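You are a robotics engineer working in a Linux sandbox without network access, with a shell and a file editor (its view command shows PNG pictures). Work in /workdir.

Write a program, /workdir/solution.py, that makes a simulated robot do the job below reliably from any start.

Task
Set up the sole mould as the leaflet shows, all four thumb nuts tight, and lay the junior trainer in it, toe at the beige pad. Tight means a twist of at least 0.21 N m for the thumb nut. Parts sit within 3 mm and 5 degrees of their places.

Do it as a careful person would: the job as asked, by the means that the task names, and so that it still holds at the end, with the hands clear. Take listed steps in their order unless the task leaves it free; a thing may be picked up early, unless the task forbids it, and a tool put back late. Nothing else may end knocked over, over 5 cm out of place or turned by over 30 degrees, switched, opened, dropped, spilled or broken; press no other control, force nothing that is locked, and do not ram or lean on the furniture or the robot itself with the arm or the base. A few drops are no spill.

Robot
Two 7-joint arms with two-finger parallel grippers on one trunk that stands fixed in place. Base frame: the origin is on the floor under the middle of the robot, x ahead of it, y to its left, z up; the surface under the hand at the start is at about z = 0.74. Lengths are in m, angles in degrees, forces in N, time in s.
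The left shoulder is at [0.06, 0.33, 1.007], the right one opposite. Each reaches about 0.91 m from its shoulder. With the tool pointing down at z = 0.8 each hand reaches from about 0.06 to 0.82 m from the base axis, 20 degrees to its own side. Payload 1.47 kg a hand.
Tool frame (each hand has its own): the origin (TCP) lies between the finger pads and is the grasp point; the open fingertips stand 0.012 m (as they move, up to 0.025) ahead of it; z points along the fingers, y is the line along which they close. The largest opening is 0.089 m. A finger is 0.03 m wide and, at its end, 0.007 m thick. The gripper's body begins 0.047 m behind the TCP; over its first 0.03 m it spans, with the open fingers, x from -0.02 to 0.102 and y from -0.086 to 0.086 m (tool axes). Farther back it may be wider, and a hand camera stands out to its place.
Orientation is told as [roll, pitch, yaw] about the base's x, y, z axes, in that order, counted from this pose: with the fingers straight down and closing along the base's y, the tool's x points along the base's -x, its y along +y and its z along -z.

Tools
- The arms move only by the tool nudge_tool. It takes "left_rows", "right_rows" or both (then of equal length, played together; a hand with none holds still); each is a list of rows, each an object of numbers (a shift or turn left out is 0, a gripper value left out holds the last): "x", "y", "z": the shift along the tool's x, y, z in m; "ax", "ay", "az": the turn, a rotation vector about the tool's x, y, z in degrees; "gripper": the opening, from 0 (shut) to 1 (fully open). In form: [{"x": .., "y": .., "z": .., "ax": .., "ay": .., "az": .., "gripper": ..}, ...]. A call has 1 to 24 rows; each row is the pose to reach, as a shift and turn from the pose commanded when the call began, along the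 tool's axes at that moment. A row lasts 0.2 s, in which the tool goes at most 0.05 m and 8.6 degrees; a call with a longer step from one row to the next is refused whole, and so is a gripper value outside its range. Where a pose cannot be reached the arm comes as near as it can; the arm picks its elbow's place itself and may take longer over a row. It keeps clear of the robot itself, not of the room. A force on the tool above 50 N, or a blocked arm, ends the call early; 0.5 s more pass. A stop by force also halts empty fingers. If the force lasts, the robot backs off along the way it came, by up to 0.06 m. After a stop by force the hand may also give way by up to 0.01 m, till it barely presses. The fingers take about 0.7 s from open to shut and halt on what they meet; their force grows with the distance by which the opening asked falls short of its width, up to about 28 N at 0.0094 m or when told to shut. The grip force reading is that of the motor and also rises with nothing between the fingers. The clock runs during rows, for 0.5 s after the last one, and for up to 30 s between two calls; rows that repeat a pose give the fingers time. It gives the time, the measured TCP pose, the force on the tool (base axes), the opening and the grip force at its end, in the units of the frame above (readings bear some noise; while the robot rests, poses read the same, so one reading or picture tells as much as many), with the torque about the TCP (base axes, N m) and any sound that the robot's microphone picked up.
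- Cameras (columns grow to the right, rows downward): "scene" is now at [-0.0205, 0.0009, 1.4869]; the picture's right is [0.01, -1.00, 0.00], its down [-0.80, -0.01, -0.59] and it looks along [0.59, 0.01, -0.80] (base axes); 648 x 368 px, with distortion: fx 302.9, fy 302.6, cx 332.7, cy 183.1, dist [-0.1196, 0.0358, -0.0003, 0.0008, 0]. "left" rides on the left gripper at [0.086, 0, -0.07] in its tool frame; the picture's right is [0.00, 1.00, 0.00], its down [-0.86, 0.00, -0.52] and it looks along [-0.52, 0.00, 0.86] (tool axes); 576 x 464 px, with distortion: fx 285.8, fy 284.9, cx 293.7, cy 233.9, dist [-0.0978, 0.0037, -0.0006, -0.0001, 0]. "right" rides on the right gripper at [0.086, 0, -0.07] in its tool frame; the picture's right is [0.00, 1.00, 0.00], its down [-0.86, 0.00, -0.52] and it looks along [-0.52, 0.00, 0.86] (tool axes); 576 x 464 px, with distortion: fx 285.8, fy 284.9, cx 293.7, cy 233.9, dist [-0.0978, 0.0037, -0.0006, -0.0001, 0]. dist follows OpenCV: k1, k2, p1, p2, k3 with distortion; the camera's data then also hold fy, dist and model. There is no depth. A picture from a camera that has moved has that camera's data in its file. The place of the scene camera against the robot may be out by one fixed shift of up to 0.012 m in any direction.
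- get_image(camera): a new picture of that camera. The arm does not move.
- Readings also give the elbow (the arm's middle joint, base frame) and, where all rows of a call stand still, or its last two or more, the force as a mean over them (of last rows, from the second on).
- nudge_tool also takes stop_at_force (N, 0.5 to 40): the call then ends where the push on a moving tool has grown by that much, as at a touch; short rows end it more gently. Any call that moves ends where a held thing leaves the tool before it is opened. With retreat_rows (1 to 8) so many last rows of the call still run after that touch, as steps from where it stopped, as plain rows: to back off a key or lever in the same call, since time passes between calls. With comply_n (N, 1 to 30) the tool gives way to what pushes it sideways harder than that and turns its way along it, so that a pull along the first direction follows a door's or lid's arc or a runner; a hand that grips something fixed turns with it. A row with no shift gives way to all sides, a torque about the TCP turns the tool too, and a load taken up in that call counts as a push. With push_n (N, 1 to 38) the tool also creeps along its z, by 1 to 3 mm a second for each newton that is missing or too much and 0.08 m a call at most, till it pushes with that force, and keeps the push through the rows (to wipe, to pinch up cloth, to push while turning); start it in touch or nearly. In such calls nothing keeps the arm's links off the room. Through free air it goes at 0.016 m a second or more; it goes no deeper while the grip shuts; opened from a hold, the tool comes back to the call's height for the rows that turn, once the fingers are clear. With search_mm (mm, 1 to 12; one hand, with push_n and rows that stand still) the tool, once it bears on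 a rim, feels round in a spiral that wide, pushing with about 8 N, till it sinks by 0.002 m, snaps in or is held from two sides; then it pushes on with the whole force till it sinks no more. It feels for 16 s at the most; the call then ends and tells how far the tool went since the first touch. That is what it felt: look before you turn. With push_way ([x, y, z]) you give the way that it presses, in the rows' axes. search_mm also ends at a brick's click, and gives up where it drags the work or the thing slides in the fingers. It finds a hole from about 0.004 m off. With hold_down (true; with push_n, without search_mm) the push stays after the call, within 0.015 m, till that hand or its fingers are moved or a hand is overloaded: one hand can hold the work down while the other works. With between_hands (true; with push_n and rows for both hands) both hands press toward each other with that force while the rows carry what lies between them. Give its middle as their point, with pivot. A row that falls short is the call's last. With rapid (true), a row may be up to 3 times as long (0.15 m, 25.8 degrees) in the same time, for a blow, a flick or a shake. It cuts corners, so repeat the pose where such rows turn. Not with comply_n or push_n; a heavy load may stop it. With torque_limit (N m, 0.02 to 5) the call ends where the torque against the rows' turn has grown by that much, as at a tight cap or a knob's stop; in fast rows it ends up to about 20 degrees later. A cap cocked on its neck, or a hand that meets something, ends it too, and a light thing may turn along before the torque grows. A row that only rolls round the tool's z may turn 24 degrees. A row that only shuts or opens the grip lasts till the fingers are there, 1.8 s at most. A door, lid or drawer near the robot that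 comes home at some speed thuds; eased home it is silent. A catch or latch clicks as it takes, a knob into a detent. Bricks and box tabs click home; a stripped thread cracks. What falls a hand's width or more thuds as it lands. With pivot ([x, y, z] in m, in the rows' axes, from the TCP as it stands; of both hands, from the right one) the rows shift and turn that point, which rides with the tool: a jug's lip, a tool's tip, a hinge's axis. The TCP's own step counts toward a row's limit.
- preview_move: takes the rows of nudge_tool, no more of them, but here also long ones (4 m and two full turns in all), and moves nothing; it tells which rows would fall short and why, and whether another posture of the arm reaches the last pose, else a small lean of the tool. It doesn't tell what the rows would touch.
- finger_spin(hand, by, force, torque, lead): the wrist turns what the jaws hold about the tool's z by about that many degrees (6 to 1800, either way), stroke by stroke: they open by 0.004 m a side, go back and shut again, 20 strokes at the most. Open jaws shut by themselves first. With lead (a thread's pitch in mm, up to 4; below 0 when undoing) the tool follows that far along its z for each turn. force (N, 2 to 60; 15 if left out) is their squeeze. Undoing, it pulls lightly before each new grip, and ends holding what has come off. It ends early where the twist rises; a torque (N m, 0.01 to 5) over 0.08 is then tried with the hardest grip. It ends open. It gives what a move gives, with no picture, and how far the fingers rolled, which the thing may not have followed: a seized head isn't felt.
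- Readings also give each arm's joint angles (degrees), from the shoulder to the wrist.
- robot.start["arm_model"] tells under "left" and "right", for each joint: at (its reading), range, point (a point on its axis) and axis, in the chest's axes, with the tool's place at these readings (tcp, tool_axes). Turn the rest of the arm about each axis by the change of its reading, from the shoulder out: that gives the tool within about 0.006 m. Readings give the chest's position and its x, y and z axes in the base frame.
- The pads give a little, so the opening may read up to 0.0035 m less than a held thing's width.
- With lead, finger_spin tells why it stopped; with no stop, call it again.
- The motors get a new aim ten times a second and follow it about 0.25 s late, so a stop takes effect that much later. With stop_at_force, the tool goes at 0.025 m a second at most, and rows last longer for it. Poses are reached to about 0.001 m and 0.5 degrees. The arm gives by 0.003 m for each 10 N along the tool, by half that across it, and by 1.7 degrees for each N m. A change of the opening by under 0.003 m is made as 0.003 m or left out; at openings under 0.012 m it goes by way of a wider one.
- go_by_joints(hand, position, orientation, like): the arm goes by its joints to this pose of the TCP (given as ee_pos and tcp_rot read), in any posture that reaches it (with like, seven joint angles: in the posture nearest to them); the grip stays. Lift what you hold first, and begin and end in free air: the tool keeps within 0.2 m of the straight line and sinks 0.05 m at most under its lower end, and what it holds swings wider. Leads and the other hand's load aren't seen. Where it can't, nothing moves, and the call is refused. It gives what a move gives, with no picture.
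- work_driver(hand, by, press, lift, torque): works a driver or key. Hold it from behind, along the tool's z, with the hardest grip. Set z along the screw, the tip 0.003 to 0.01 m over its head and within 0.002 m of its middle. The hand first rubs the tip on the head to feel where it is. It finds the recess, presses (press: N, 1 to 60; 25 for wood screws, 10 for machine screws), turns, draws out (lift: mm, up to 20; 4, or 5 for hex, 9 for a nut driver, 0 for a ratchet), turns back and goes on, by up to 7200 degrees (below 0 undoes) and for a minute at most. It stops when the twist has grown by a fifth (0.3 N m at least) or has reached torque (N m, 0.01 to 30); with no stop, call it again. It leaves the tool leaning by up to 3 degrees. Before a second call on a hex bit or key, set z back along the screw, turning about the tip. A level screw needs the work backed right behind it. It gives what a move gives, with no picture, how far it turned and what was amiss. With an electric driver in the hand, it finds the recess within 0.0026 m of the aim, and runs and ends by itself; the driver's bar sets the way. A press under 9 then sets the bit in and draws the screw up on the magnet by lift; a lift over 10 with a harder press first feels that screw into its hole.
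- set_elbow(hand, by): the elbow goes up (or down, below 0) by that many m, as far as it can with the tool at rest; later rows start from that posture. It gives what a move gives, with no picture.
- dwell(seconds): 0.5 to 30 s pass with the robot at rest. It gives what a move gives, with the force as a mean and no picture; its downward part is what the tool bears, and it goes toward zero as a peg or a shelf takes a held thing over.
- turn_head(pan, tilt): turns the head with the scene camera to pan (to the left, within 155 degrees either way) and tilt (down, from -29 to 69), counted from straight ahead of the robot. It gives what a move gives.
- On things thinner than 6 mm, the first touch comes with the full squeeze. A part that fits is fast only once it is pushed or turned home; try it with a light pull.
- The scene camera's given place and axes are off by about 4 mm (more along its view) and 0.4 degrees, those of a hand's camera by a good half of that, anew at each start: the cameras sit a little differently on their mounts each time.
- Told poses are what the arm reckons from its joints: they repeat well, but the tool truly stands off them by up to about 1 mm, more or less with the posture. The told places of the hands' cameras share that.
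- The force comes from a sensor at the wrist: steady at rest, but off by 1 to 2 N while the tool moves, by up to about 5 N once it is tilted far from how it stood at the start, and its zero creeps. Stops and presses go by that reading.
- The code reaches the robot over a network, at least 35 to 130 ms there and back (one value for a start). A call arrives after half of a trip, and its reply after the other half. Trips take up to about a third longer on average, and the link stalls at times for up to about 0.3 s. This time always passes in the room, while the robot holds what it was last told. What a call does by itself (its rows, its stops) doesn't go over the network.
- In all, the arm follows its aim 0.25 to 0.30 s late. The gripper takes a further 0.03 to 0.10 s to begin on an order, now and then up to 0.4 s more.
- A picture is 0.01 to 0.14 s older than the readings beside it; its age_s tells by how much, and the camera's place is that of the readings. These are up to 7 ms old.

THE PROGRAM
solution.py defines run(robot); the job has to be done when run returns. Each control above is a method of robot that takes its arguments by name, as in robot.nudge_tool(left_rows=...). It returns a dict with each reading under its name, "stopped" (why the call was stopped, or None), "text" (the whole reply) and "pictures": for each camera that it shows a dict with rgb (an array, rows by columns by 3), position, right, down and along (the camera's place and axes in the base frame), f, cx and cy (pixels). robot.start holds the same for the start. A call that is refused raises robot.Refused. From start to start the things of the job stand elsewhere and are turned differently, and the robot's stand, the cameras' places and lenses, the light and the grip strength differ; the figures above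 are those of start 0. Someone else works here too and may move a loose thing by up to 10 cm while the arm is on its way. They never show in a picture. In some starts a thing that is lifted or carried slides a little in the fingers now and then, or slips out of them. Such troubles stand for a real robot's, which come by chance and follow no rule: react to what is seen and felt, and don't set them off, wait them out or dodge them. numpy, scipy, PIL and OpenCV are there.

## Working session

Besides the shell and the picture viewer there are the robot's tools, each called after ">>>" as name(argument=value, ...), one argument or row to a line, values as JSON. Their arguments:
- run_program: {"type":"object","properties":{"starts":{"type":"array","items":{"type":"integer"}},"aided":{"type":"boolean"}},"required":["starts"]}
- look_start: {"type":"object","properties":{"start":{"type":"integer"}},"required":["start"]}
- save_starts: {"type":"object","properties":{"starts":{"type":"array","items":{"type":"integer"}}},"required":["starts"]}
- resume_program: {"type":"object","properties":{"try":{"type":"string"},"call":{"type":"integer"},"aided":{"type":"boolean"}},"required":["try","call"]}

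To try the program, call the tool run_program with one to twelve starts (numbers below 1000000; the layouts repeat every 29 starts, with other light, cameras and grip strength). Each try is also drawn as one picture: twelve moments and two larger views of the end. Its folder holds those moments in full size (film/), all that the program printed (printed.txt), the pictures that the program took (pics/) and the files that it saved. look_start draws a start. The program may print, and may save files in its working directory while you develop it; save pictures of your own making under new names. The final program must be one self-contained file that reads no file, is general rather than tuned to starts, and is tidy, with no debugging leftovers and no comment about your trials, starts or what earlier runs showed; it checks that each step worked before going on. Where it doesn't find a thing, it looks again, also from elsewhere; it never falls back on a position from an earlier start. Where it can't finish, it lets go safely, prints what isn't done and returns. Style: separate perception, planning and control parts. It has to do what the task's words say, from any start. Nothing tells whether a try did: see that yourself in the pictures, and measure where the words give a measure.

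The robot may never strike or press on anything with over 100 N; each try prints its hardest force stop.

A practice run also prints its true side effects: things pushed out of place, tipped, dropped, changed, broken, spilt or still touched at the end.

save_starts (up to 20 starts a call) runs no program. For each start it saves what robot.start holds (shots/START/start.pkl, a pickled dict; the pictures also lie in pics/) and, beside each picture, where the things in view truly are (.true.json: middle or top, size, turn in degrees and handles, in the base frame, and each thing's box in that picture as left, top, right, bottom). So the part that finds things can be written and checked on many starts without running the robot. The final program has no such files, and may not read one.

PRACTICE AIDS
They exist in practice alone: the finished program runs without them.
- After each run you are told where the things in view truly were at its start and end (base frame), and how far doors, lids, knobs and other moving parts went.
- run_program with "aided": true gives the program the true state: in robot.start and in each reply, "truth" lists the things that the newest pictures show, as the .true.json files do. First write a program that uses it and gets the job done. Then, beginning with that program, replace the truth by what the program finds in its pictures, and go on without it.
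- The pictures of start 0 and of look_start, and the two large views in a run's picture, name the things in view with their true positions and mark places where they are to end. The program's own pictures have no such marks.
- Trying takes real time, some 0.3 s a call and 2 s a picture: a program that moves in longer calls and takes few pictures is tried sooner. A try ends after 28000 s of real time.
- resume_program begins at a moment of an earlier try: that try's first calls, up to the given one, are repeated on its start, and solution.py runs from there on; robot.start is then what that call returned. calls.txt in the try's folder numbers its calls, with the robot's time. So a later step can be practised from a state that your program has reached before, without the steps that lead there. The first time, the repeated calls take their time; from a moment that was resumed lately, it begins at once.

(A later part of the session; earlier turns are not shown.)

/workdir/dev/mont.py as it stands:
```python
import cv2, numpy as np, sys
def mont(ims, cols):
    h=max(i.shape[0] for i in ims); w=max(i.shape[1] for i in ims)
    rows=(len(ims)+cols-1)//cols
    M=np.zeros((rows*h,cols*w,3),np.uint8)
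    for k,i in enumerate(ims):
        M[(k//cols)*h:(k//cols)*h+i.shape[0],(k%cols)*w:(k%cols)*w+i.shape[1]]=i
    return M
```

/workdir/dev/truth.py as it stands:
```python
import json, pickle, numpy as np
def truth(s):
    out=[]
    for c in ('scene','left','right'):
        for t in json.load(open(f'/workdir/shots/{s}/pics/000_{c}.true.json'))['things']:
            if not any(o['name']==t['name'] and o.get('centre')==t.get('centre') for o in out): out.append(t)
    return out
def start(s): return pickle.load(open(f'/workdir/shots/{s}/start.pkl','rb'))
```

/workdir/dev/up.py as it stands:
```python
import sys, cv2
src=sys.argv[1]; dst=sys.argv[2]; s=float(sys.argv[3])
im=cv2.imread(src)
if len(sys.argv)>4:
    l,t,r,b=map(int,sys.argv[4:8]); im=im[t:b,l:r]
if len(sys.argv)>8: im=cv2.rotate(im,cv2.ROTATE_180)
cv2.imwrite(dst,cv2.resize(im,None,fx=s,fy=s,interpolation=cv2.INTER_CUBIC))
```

```bash
cd /workdir; ls runs/004_start0 runs/004_start0/pics | head -80; head -c 5000 runs/004_start0/printed.txt; python3 - <<'E'
import sys; sys.path.insert(0,'dev')
from lib0 import *; from mont import *
L=pickle.load(open('runs/004_start0/views.pkl','rb'))
ims=[]
for n,h,p,r in L:
    if n.startswith('leaf'):
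        ims.append(cv2.rotate(p['rgb'][...,::-1],cv2.ROTATE_180))
cv2.imwrite('tmp/a.png',cv2.resize(mont(ims,4),None,fx=0.7,fy=0.7,interpolation=cv2.INTER_AREA))
E
```

```text
runs/004_start0:
calls.txt
film
film.png
pics
printed.txt
solution.py
views.pkl

runs/004_start0/pics:
000_left.json
000_left.png
000_right.json
000_right.png
000_scene.json
000_scene.png
002_left.json
002_left.png
004_left.json
004_left.png
007_left.json
007_left.png
009_left.json
009_left.png
011_left.json
011_left.png
014_left.json
014_left.png
016_left.json
016_left.png
022_right.json
022_right.png
024_right.json
024_right.png
026_right.json
026_right.png
028_right.json
028_right.png
031_right.json
031_right.png
033_right.json
033_right.png
035_right.json
035_right.png
039_right.json
039_right.png
041_right.json
041_right.png
043_right.json
043_right.png
046_right.json
046_right.png
048_right.json
048_right.png
050_right.json
050_right.png
053_right.json
053_right.png
055_right.json
055_right.png
move left [0.7  0.2  1.07] [0, -50, 0] -> [0.6998, 0.1997, 1.0699] [-0.1, -49.9, 0.1] None [29.8, 7.2, -19.7, 113.8, -31.2, 11.9, -140.8] [0.5, -1.6, 1.1] t 2.4 real 1.6 []
move left [0.938 0.2   1.053] [0, -50, 0] -> [0.918, 0.2005, 1.0552] [-0.2, -50.0, 0.1] None [10.5, 66.1, -2.6, 23.6, -8.5, 41.2, -165.5] [0.5, -1.6, 1.0] t 4.8 real 1.4 []
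move left [0.938 0.09  1.053] [0, -50, 0] -> [0.9173, 0.1971, 1.0545] [-0.2, -50.0, 0.1] None [10.9, 66.4, -3.0, 23.1, -8.4, 41.4, -165.3] [0.4, -1.4, 0.9] t 5.7 real 0.6 []
move left [0.9   0.2   0.969] [0, -50, 0] -> [0.9002, 0.1999, 0.9691] [0.5, -50.2, -0.5] None [13.2, 54.4, -7.0, 58.8, -11.1, 17.9, -159.5] [0.7, -2.1, 1.1] t 7.4 real 0.9 []
move left [0.9   0.09  0.969] [0, -50, 0] -> [0.9006, 0.0909, 0.9693] [-0.1, -49.9, 0.2] None [21.4, 67.6, -10.7, 34.5, -12.6, 31.6, -150.3] [0.2, -1.0, 0.5] t 9.0 real 0.9 []
move left [0.852 0.2   0.905] [0, -50, 0] -> [0.8526, 0.1994, 0.9044] [-0.1, -49.9, 0.2] None [17.4, 48.5, -12.4, 80.4, -18.7, 2.8, -148.3] [0.4, -1.4, 0.9] t 11.4 real 1.2 []
move left [0.852 0.09  0.905] [0, -50, 0] -> [0.8514, 0.0915, 0.9057] [-0.1, -50.0, 0.2] None [30.1, 54.9, -20.1, 69.6, -15.5, 10.9, -140.5] [0.5, -1.5, 0.8] t 13.6 real 1.1 []
move left [0.65 0.2  1.  ] [0, 0, 0] -> [0.6503, 0.1997, 0.9992] [-0.1, -0.4, -0.1] None [13.5, 26.0, -1.4, 77.1, 0.7, 76.6, -168.0] [0.1, -0.1, 0.2] t 16.5 real 1.5 []
move left [0.4  0.45 1.07] [0, 0, 20] -> [0.401, 0.45, 1.072] [-0.1, 0.1, 19.6] None [-1.2, -23.6, -14.6, 121.9, -5.8, 81.1, -174.1] [-0.6, -0.2, 0.4] t 19.1 real 2.1 []
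move right [ 0.7  -0.12  1.07] [0, -50, 0] -> [0.7, -0.1207, 1.0704] [-0.4, -49.8, 0.4] None [46.3, 12.4, -29.4, 107.2, -33.2, 17.1, -132.1] [-0.4, -0.1, 0.2] t 21.6 real 1.4 []
move right [ 0.938 -0.12   1.053] [0, -50, 0] -> [0.8984, -0.1193, 1.0556] [0.2, -50.2, -0.2] None [19.7, 64.7, -13.1, 26.4, -4.4, 41.3, -158.5] [-0.1, 0.0, -0.1] t 23.9 real 1.6 []
move right [ 0.938 -0.01   1.053] [0, -50, 0] -> [0.898, -0.1185, 1.0561] [0.1, -50.3, -0.2] None [19.7, 64.9, -13.3, 25.9, -4.3, 41.5, -158.4] [-0.3, 0.1, -0.1] t 24.8 real 0.5 []
move right [ 0.9   -0.12   0.969] [0, -50, 0] -> [0.8999, -0.1179, 0.9713] [0.2, -50.3, 0.1] None [23.1, 62.1, -17.1, 45.9, -2.8, 25.0, -156.5] [-0.6, 0.9, 0.3] t 26.1 real 0.8 []
move right [ 0.9   -0.01   0.969] [0, -50, 0] -> [0.8991, -0.0759, 0.9676] [0.2, -49.8, -0.3] None [23.0, 74.4, -18.3, 22.8, -2.7, 37.0, -152.8] [0.0, 0.5, -0.5] t 27.3 real 0.8 []
move right [ 0.852 -0.12   0.905] [0, -50, 0] -> [0.852, -0.1203, 0.907] [0.3, -50.1, -0.2] None [31.0, 53.7, -23.0, 73.9, -3.7, 7.5, -151.4] [-0.7, 0.0, -0.1] t 28.8 real 0.8 []
move right [ 0.852 -0.01   0.905] [0, -50, 0] -> [0.8524, -0.0107, 0.9028] [0.1, -49.8, -0.2] None [37.2, 65.6, -27.0, 52.2, -4.9, 21.2, -140.7] [-0.3, 0.3, -0.5] t 30.1 real 0.8 []
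move right [ 0.65 -0.12  1.  ] [0, 0, 0] -> [0.6495, -0.1201, 1.0] [-0.1, -0.3, 0.2] None [28.4, 32.1, -13.3, 68.3, 6.9, 80.1, -164.3] [0.0, -0.5, 0.0] t 32.4 real 1.2 []
time: 32.4
left_ee_pos: [0.401, 0.4502, 1.0713]
left_tcp_rot: [0.0, 0.2, 19.6]
left_force: [-0.5, -0.2, -0.1]
left_ft_torque: [0.04, -0.08, 0.01]
left_gripper_width: 0.0887
left_finger_force: 0.0
left_joint angles: [-1.1, -23.5, -14.6, 121.9, -5.9, 81.1, -174.1]
left_elbow: [-0.0108, 0.342, 1.2959]
right_ee_pos: [0.6495, -0.1201, 1.0]
right_tcp_rot: [-0.1, -0.3, 0.2]
right_force: [0.0, -0.5, 0.0]
right_ft_torque: [0.06, 0.0, 0.0]
right_gripper_width: 0.0887
right_finger_force: 0.1
right_joint angles: [28.4, 32.1, -13.3, 68.3, 6.9, 80.1, -164.3]
right_elbow: [0.241, -0.246, 1.228]
right joints allow a turn about the tool's z of: [360.0, -10.0]
chest position: [0.0, -0.0001, 1.007]
chest axes: [[1.0, -0.0001, 0.0], [0.0001, 1.0, 0.0001], [0.0, -0.0001, 1.0]]
head pan, tilt: [0.6, 53.5]
move right [0.65 0.06 1.  ] [0, 0, 0] -> [0.6494, 0.0061, 0.9984] [-0.2, 0.0, 0.2] None [31.5, 60.5, -10.5, 19.0, 9.0, 100.8, -152.1] [0.0, -0.3, 0.0] t 34.0 real 1.5 []
move right [0.5  0.05 1.  ] [0, 31, 0] -> [0.6382, 0.0085, 0.9988] [-0.2, 2.0, 0.2] None [32.1, 55.7, -7.8, 27.3, 7.3, 99.0, -151.7] [0.0, -0.4, 0.0] t 35.0 real 0.7 []
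move right [0.62 0.05 0.89] [0, 31, 0] -> [0.6372, 0.0091, 0.9955] [-0.1, 2.6, 0.2] None [31.3, 59.3, -6.9, 21.2, 7.2, 102.0, -151.2] [-0.3, -0.1, 0.2] t 35.9 real 0.6 []
move right [0.52 0.05 0.89] [0, 31, 0] -> [0.5197, 0.0505, 0.8904] [0.0, 31.0, 0.0] None [29.6, 60.8, 8.2, 37.4, 10.6, 107.6, -143.9] [-0.1, -0.7, 0.4] t 38.5 real 1.3 []
move right [0.42 0.05 0.89] [0, 31, 0] -> [0.4203, 0.0507, 0.8902] [-0.1, 31.0, 0.1] None [30.2, 34.9, 10.7, 82.4, 13.4, 87.6, -143.2] [-0.1, -0.6, 0.3] t 40.6 real 1.0 []
move right [0.42 0.05 0.87] [0, 0, 0] -> [0.4196, 0.0496, 0.8696] [0.3, 0.3, -0.4] None [38.7, 16.5, 8.3, 113.0, -2.5, 50.7, -131.4] [-0.2, -0.1, 0.1] t 42.5 real 1.0 []
move right [0.55 0.05 0.87] [0, 0, 0] -> [0.5495, 0.0506, 0.8714] [0.1, -0.2, 0.2] None [34.8, 34.0, 4.0, 85.8, -2.6, 60.0, -140.8] [0.1, -0.2, 0.0] t 44.8 real 1.3 []
move right [0.68 
```

View /workdir/tmp/a.png

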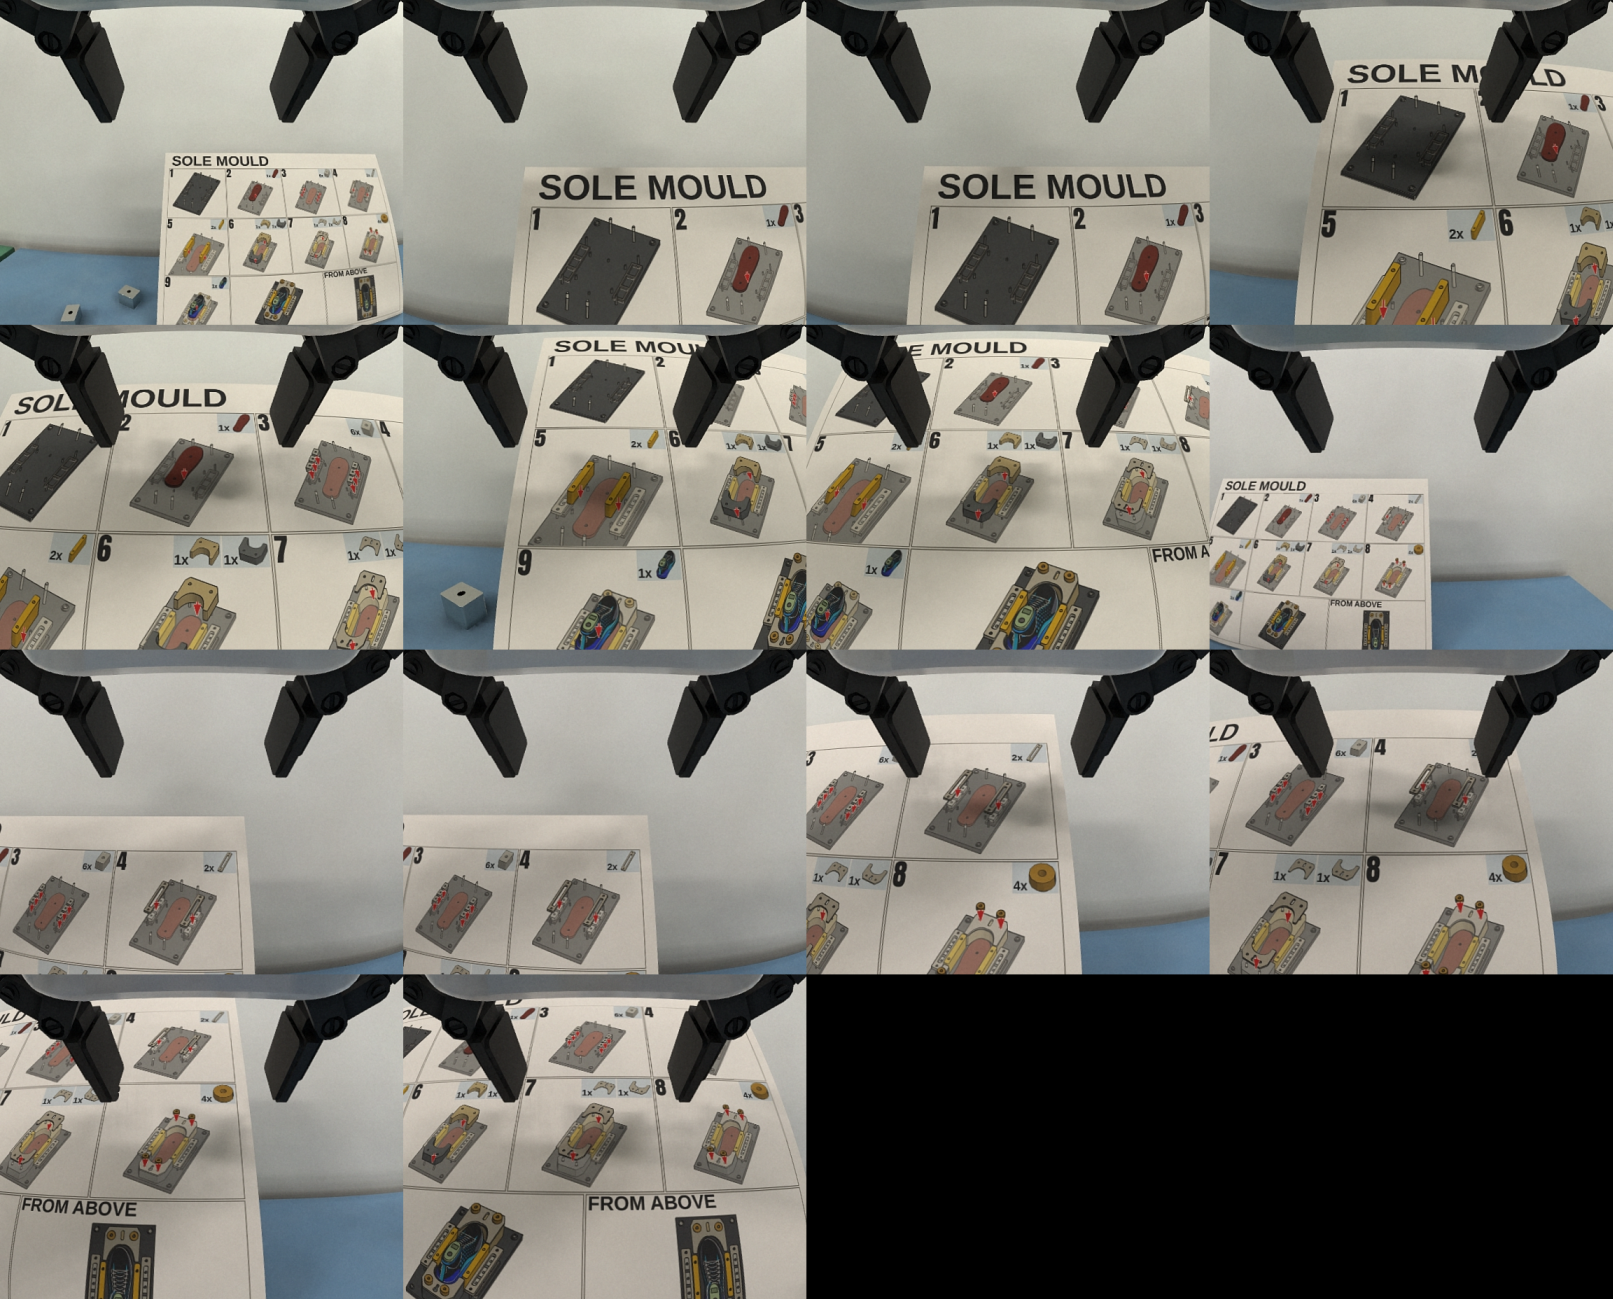

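```bash
cd /workdir; python3 - <<'E'
import sys; sys.path.insert(0,'dev')
from lib0 import *; from mont import *
L=pickle.load(open('runs/004_start0/views.pkl','rb'))
ims=[cv2.rotate(p['rgb'][...,::-1],cv2.ROTATE_180) for n,h,p,r in L if n.startswith('leaf')]
def cr(i,l,t,r,b):
    im=ims[i][t:b,l:r]; s=520/max(im.shape[:2]); return cv2.resize(im,None,fx=s,fy=s,interpolation=cv2.INTER_CUBIC)
o=[cr(4,170,130,370,300),cr(8,0,280,170,460),cr(10,150,130,360,290),cr(5,190,170,390,330),cr(6,180,160,340,320),cr(13,180,160,340,320),cr(12,160,170,320,330),cr(13,0,310,190,464),cr(12,90,340,260,464)]
cv2.imwrite('tmp/a.png',mont(o,3))
ims=[cv2.rotate(p['rgb'][...,::-1],cv2.ROTATE_180) for n,h,p,r in L if n.startswith('base')]
cv2.imwrite('tmp/b.png',cv2.resize(mont([ims[i] for i in (3,4,5,6)],2),None,fx=1.4,fy=1.4,interpolation=cv2.INTER_CUBIC))
E
```

```text
(no output)
```

View /workdir/tmp/a.png

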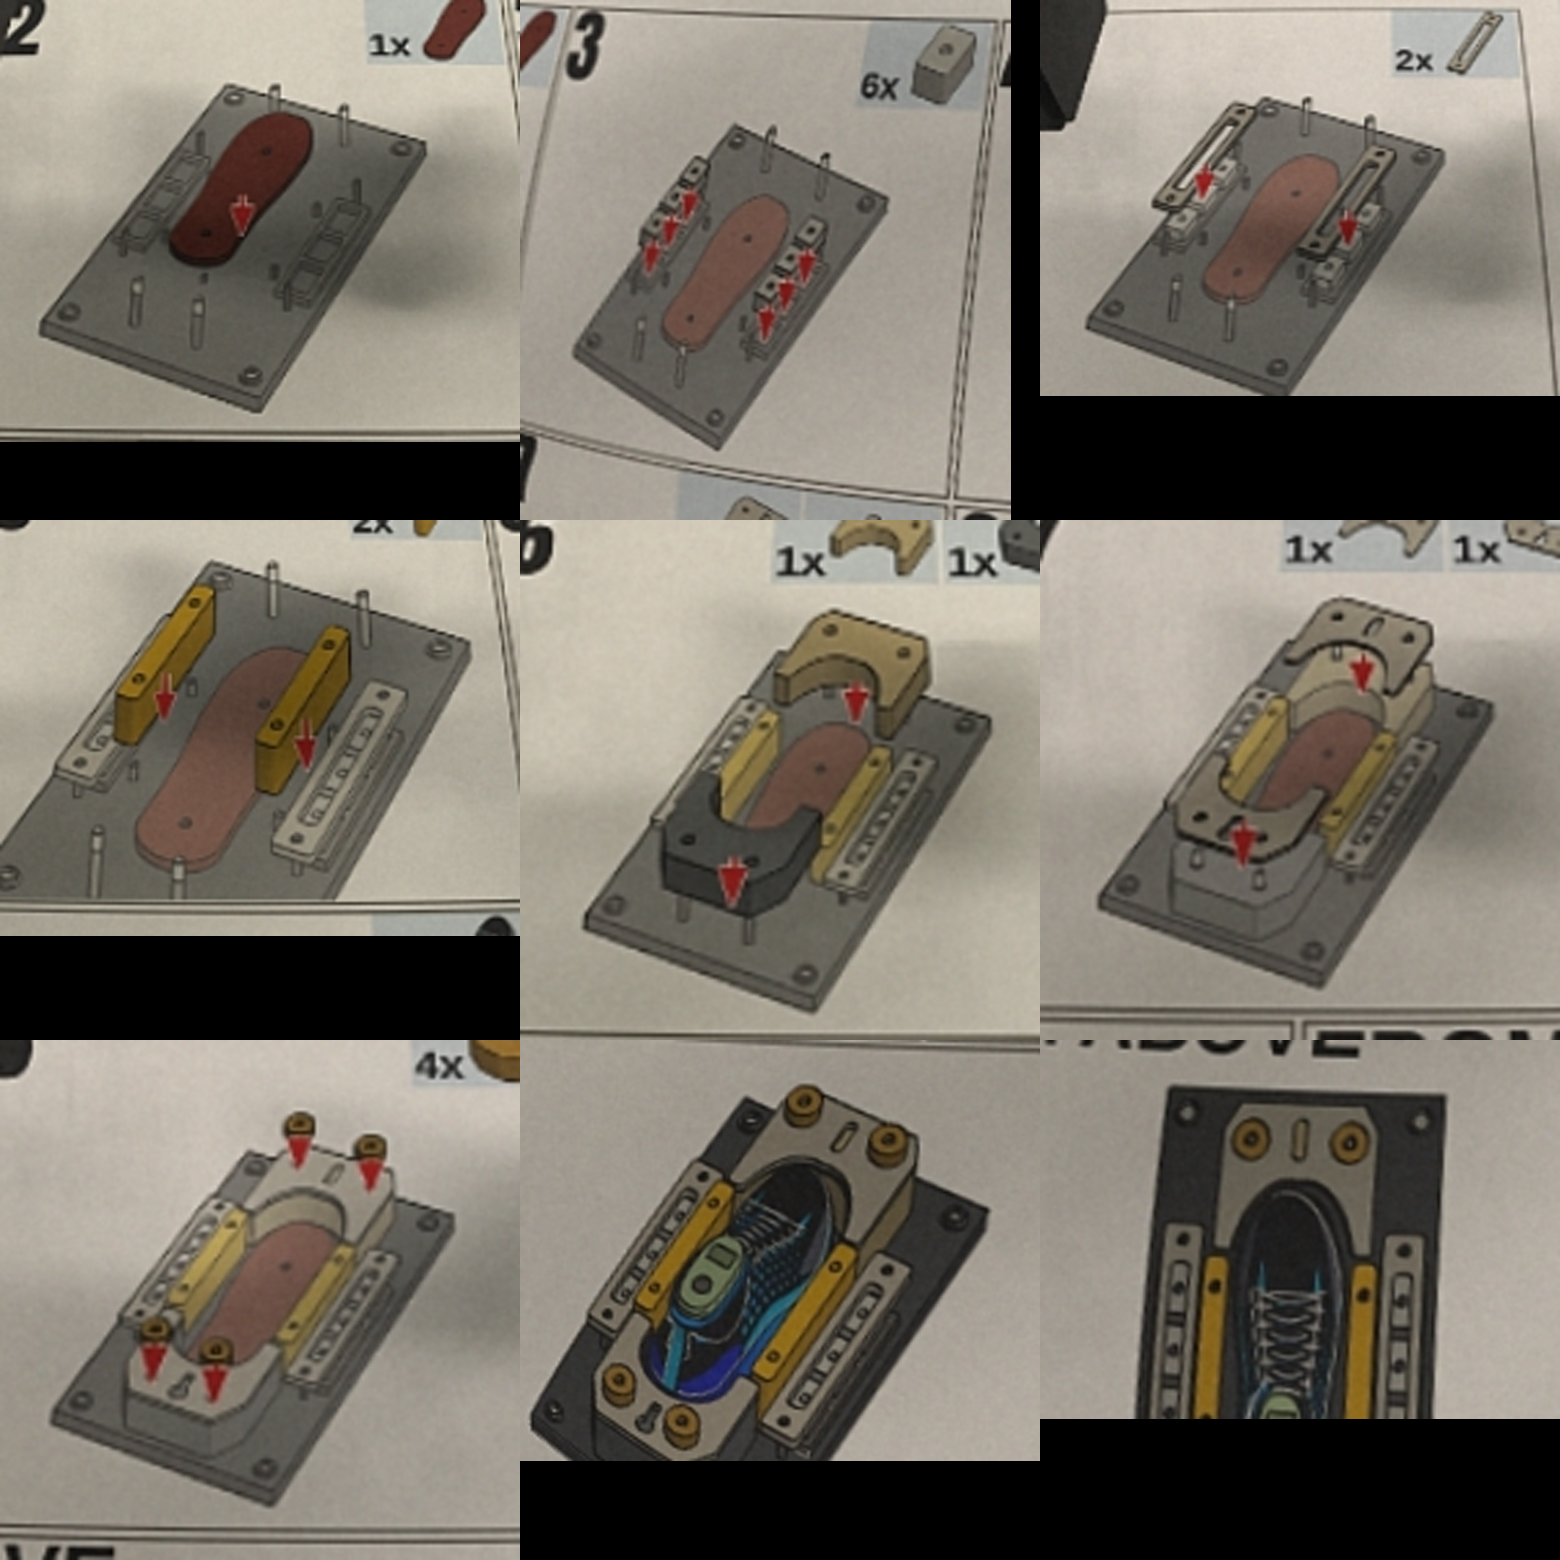

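View /workdir/tmp/b.png

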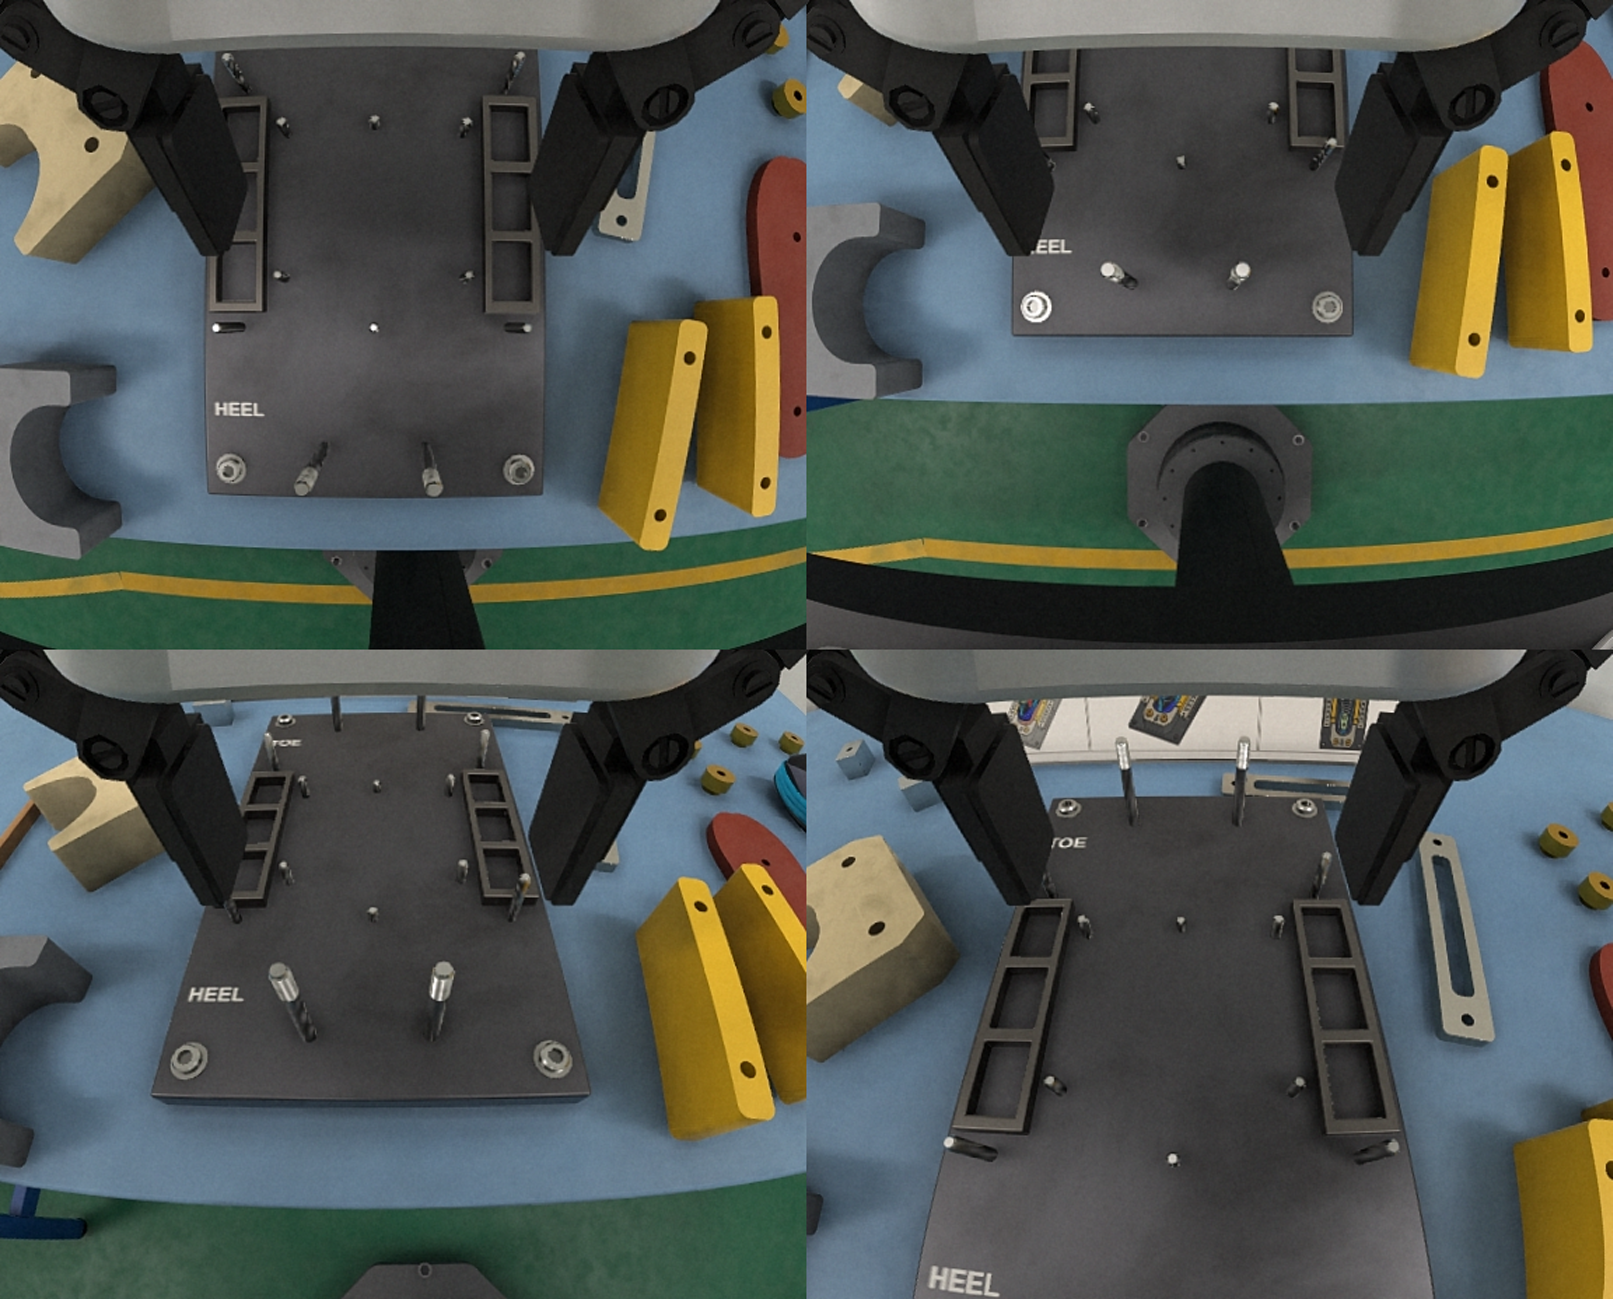

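```bash
cd /workdir
cat > dev/lib1.py <<'E'
import numpy as np, cv2, pickle, time
from scipy.spatial.transform import Rotation as Rot
R0=np.diag([-1.,1.,-1.])
SH={'left':np.array([0.06,0.33,1.007]),'right':np.array([0.06,-0.33,1.007])}
def rpy2R(rpy): return Rot.from_euler('xyz',rpy,degrees=True).as_matrix()@R0
def rv(v): return Rot.from_rotvec(v,degrees=True).as_matrix()
def wrap(a): return (a+180)%360-180
def tilt_of(R):
    z=R[:,2]; ax=np.cross([0,0,-1.],z); s=np.linalg.norm(ax)
    return ax/max(s,1e-12)*np.degrees(np.arctan2(s,-z[2]))
def frame(h,p,tilt):
    z=rv(tilt)@[0,0,-1.]; d=p-0.247*z-SH[h]; u=d-(d@z)*z; r=np.linalg.norm(u); u/=r
    return u,z,np.hypot(d@z,r-0.076)
def roll_of(h,p,R):
    u,z,_=frame(h,p,tilt_of(R)); return np.degrees(np.arctan2(np.cross(u,R[:,0])@z,u@R[:,0]))
def orient(h,p,tilt,roll):
    u,z,_=frame(h,p,tilt); x=rv(z*roll)@u; return np.c_[x,np.cross(z,x),z]
class Bot:
    def __init__(s,robot):
        s.r=robot; s.last=robot.start; s.log=[]
    def pose(s,h): return np.array(s.last[h+'_ee_pos']),rpy2R(s.last[h+'_tcp_rot'])
    def rows(s,h,poses,grip=None,**kw):
        p0,Ra=s.pose(h); rows=[]
        for p,R in poses:
            r=dict(zip(('x','y','z','ax','ay','az'),map(float,np.r_[Ra.T@(p-p0),Rot.from_matrix(Ra.T@R).as_rotvec(degrees=True)])))
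            if grip is not None: r['gripper']=grip
            rows.append(r)
        s.last=s.r.nudge_tool(**{h+'_rows':rows},**kw)
        return s.last
    def move(s,h,p,R,grip=None,step=0.04,astep=7.5,quiet=False,**kw):
        p=np.array(p,float)
        for it in range(6):
            p0,Ra=s.pose(h); t0,t1=tilt_of(Ra),tilt_of(R)
            j7=s.last[h+'_joint angles'][6]*(-1 if h=='left' else 1)
            r0=j7+wrap(roll_of(h,p0,Ra)-j7); r1=roll_of(h,p,R)
            f=np.linspace(0,1,41)
            def at(f):
                q=p0+(p-p0)*f; return q,orient(h,q,t0+(t1-t0)*f,r0+(r1-r0)*f)
            P=[at(x) for x in f]
            m=max(max(np.linalg.norm(a[0]-b[0])/step,np.degrees(Rot.from_matrix(a[1].T@b[1]).magnitude())/astep) for a,b in zip(P,P[1:]))
            n=max(1,int(np.ceil(m*40)))
            s.rows(h,[at(k/n) for k in range(1,min(n,22)+1)],grip,**kw)
            if n<=22 or s.last['stopped']: break
        q,Rq=s.pose(h)
        if not quiet: print(h[0],np.round(p,3),'err',np.round((q-p)*1000,1),np.round(Rot.from_matrix(Rq@R.T).as_rotvec(degrees=True),1),s.last['stopped'],s.last[h+'_joint angles'],'roll %.0f reach %.3f'%(r1,frame(h,p,t1)[2]),s.last[h+'_force'])
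        return s.last
    def pic(s,h,name):
        r=s.r.get_image(camera=h); p=r['pictures'][h]
        s.log.append((name,h,p,{k:v for k,v in s.last.items() if k!='pictures'},r.get('truth')))
        return r
    def save(s): pickle.dump(s.log,open('views.pkl','wb'))
E
cat dev/lib1.py > solution.py; cat >> solution.py <<'E'
def run(robot):
    b=Bot(robot)
    def view(h,name,P,roll,lean,dist,off=0):
        P=np.array(P,float); a=P-SH[h]; a[2]=0; a/=np.linalg.norm(a)
        tilt=np.cross(a,[0,0,1.])*lean
        p=P+[0,0,0.1]
        for i in range(4):
            R=orient(h,p,tilt,roll); ang=np.radians(31-13+off)
            look=R@[-np.sin(ang),0,np.cos(ang)]
            p=P-look*dist-R@[0.086,0,-0.07]
        if frame(h,p,tilt)[2]>0.642 or p[2]<0.835: print('skip',name,roll,lean,p); return
        q,Rq=b.pose(h)
        if np.linalg.norm(q-p)>0.05 and min(q[2],p[2])<0.87: b.move(h,[q[0],q[1],max(q[2],0.875)],Rq,quiet=True); b.move(h,[p[0],p[1],max(p[2],0.875)],R,quiet=True)
        b.move(h,p,R); b.pic(h,name)
    b.move('right',[0.3,-0.45,1.05],orient('right',np.array([0.3,-0.45,1.05]),np.zeros(3),-90))
    r=b.pic('left','first'); print(r['text'],list(r))
    for h,roll0 in (('left',1),('right',-1)):
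        for P,roll,lean,d in (((0.5,0.05,0.76),150,0,0.26),((0.55,0.05,0.76),90,0,0.24),((0.55,0.05,0.76),45,10,0.24),((0.55,0.05,0.76),0,20,0.24),((0.55,0.05,0.76),-90,0,0.24),((0.55,0.05,0.76),-150,0,0.24),
             ((0.7,0.05,0.76),-90,20,0.2),((0.7,0.05,0.76),0,30,0.2),((0.7,0.05,0.76),90,20,0.2),((0.7,0.05,0.76),150,0,0.2),((0.45,0.05,0.76),150,0,0.2),((0.45,0.05,0.76),60,0,0.2),((0.45,0.05,0.76),-30,0,0.2)):
            view(h,'base',P,roll*roll0,lean,d)
        T={'left':[('heelpad',(0.397,0.288,0.782)),('heelplate',(0.441,0.424,0.758)),('toeplate',(0.637,0.567,0.746)),('toepad',(0.599,0.27,0.782)),('block',(0.766,0.26,0.764))],
           'right':[('cover',(0.623,-0.115,0.749)),('yellow',(0.425,-0.14,0.79)),('sole',(0.495,-0.24,0.75)),('nut',(0.70,-0.26,0.755)),('shoe',(0.575,-0.391,0.82))]}[h]
        for k,(n,P) in enumerate(T):
            rolls=(-120,0,120) if k%2==0 else (120,0,-120)
            for roll in rolls:
                far=np.linalg.norm(np.array(P)-SH[h])>0.66
                view(h,n,P,roll,(25 if roll==0 else 8) if far else (12 if roll==0 else 0),0.175 if n not in('shoe','sole') else 0.21)
        b.save()
        if h=='left':
            q,Rq=b.pose(h); b.move(h,[0.6,0.35,0.95],Rq)
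            p=np.array([0.3,0.45,1.05]); b.move(h,p,orient(h,p,np.zeros(3),90))
    h='right'; p=np.array([0.42,-0.45,0.95]); R=orient(h,p,np.zeros(3),0); b.move(h,p,R)
    print(robot.preview_move(right_rows=[{'x':0.2},{'x':0.5}]))
    p=np.array([0.38,-0.43,0.79]); b.move(h,p,R)
    for k in range(4): b.move(h,p,R)
    for k in range(8):
        b.last=robot.nudge_tool(right_rows=[{'x':0.0003}]); print(b.last['right_ee_pos'],b.last['right_tcp_rot'])
    for k in range(8):
        b.last=robot.nudge_tool(right_rows=[{'x':-0.0003}]); print(b.last['right_ee_pos'],b.last['right_tcp_rot'])
    for g in (1,0.8,0.6,0.4,0.25,0.1,0):
        b.move(h,p-[0,0,0.018],R,grip=g,quiet=True); b.rows(h,[b.pose(h)]*3); b.pic(h,'grip')
        f0=b.last['right_force']
        b.move(h,p-[0,0,0.05],R,stop_at_force=3,step=0.002,quiet=True); print(g,b.last['right_gripper_width'],b.last['right_finger_force'],b.last['right_ee_pos'],f0,b.last['right_force'],b.last['stopped'])
    print(b.last['text'])
    b.move(h,p,R); b.save()
E
```

```text
(no output)
```

>>> run_program(
  starts=[0],
  aided=true,
)

```text
start 0: the program ran to its end; ended at 282 s after 207 calls; force stops 0; side effects: none; picture: runs/005_start0/film.png
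truly, at the start (base frame, m): brown sole pad middle [0.495, -0.24, 0.745], turned -90.0 degrees; wall block middle [0.766, 0.233, 0.752], turned 3.0 degrees; wall block middle [0.767, 0.29, 0.752], turned -146.0 degrees; wall block middle [0.889, 0.321, 0.752], turned -23.0 degrees; wall block middle [0.502, 0.534, 0.752], turned -100.0 degrees; wall block middle [0.351, 0.391, 0.752], turned -170.0 degrees; wall block middle [0.833, 0.401, 0.752], turned -77.0 degrees; slotted cover middle [0.759, -0.054, 0.744], turned 175.0 degrees; slotted cover middle [0.623, -0.115, 0.744], turned -102.0 degrees; yellow side pad middle [0.419, -0.109, 0.765], turned -99.0 degrees; yellow side pad middle [0.433, -0.17, 0.765], turned -87.0 degrees; grey heel pad middle [0.397, 0.288, 0.761], turned 179.0 degrees; beige toe pad middle [0.599, 0.27, 0.761], turned -138.0 degrees; heel clamp plate middle [0.441, 0.424, 0.755], turned -92.0 degrees; toe clamp plate middle [0.637, 0.567, 0.743], turned -27.0 degrees; junior trainer middle [0.575, -0.391, 0.791], turned -59.0 degrees
truly, at the end (base frame, m): brown sole pad middle [0.495, -0.24, 0.745], turned -90.0 degrees; wall block middle [0.766, 0.233, 0.752], turned 3.0 degrees; wall block middle [0.767, 0.29, 0.752], turned -146.0 degrees; wall block middle [0.889, 0.321, 0.752], turned -23.0 degrees; wall block middle [0.502, 0.534, 0.752], turned -100.0 degrees; wall block middle [0.351, 0.391, 0.752], turned -170.0 degrees; wall block middle [0.833, 0.401, 0.752], turned -77.0 degrees; slotted cover middle [0.759, -0.054, 0.744], turned 175.0 degrees; slotted cover middle [0.623, -0.115, 0.744], turned -102.0 degrees; yellow side pad middle [0.419, -0.109, 0.765], turned -99.0 degrees; yellow side pad middle [0.433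, -0.17, 0.765], turned -87.0 degrees; grey heel pad middle [0.397, 0.288, 0.761], turned 179.0 degrees; beige toe pad middle [0.599, 0.27, 0.761], turned -138.0 degrees; heel clamp plate middle [0.441, 0.424, 0.755], turned -92.0 degrees; toe clamp plate middle [0.637, 0.567, 0.743], turned -27.0 degrees; junior trainer middle [0.575, -0.391, 0.791], turned -59.0 degrees
0.0707 0.2 [0.3803, -0.4298, 0.7586] [0.3, -0.4, 0.4] [0.5, -0.3, 1.0] stopped in row 8 (right hand): the force on the tool changed by as much as was asked; the commanded pose now lies on the row's line, as far along as the tool got
0.6 0.0533 0.2 [0.3801, -0.43, 0.7625] [0.5, -0.3, 0.1] [0.4, -0.2, 0.9] stopped in row 7 (right hand): the force on the tool changed by as much as was asked; the commanded pose now lies on the row's line, as far along as the tool got
0.4 0.036 0.0 [0.3804, -0.4296, 0.7648] [0.1, -0.2, 0.1] [0.0, -0.3, 0.7] stopped in row 6 (right hand): the force on the tool changed by as much as was asked; the commanded pose now lies on the row's line, as far along as the tool got
0.25 0.022 0.0 [0.3797, -0.4299, 0.7653] [0.3, -0.1, 0.1] [0.1, -0.5, 0.3] stopped in row 5 (right hand): the force on the tool changed by as much as was asked; the commanded pose now lies on the row's line, as far along as the tool got
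0.1 0.0081 0.2 [0.3809, -0.4301, 0.7653] [0.3, -0.2, 0.2] [0.0, -0.4, 0.7] stopped in row 6 (right hand): the force on the tool changed by as much as was asked; the commanded pose now lies on the row's line, as far along as the tool got
0 0.0 21.9 [0.379, -0.4295, 0.7646] [0.1, -0.1, 0.1] [0.1, -0.4, 0.5] stopped in row 6 (right hand): the force on the tool changed by as much as was asked; the commanded pose now lies on the row's line, as far along as the tool got
time: 280.8
left_ee_pos: [0.3012, 0.4509, 1.051]
left_tcp_rot: [0.2, -0.1, 116.3]
left_force: [-0.3, -0.1, 0.3]
left_ft_torque: [0.03, -0.05, 0.01]
left_gripper_width: 0.0887
left_finger_force: 0.0
left_joint angles: [-148.7, 56.1, 145.0, 136.0, -28.5, 94.3, -55.9]
left_elbow: [-0.1123, 0.4699, 1.2058]
right_ee_pos: [0.379, -0.4295, 0.7646]
right_tcp_rot: [0.2, 0.1, 161.5]
right_force: [0.1, -0.4, 0.5]
right_ft_torque: [0.06, 0.02, 0.0]
right_gripper_width: 0.0
right_finger_force: 21.9
right_joint angles: [28.1, 1.2, -44.9, 157.0, 1.8, 22.1, 0.0]
right_elbow: [0.1161, -0.342, 1.2989]
right joints allow a turn about the tool's z of: [220.0, -170.0]
chest position: [0.0, -0.0, 1.007]
chest axes: [[1.0, 0.0, 0.0], [0.0, 1.0, 0.0], [0.0, 0.0, 1.0]]
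head pan, tilt: [0.6, 53.5]
stopped in row 6 (right hand): the force on the tool changed by as much as was asked; the commanded pose now lies on the row's line, as far along as the tool got
r [ 0.38 -0.43  0.79] err [ 0.7 -0.2 -0.4] [ 0.3 -0.1 -0.1] None [26.3, -5.7, -45.3, 156.2, -8.0, 28.1, 6.8] roll 1 reach 0.261 [0.3, -0.3, 0.3]
```

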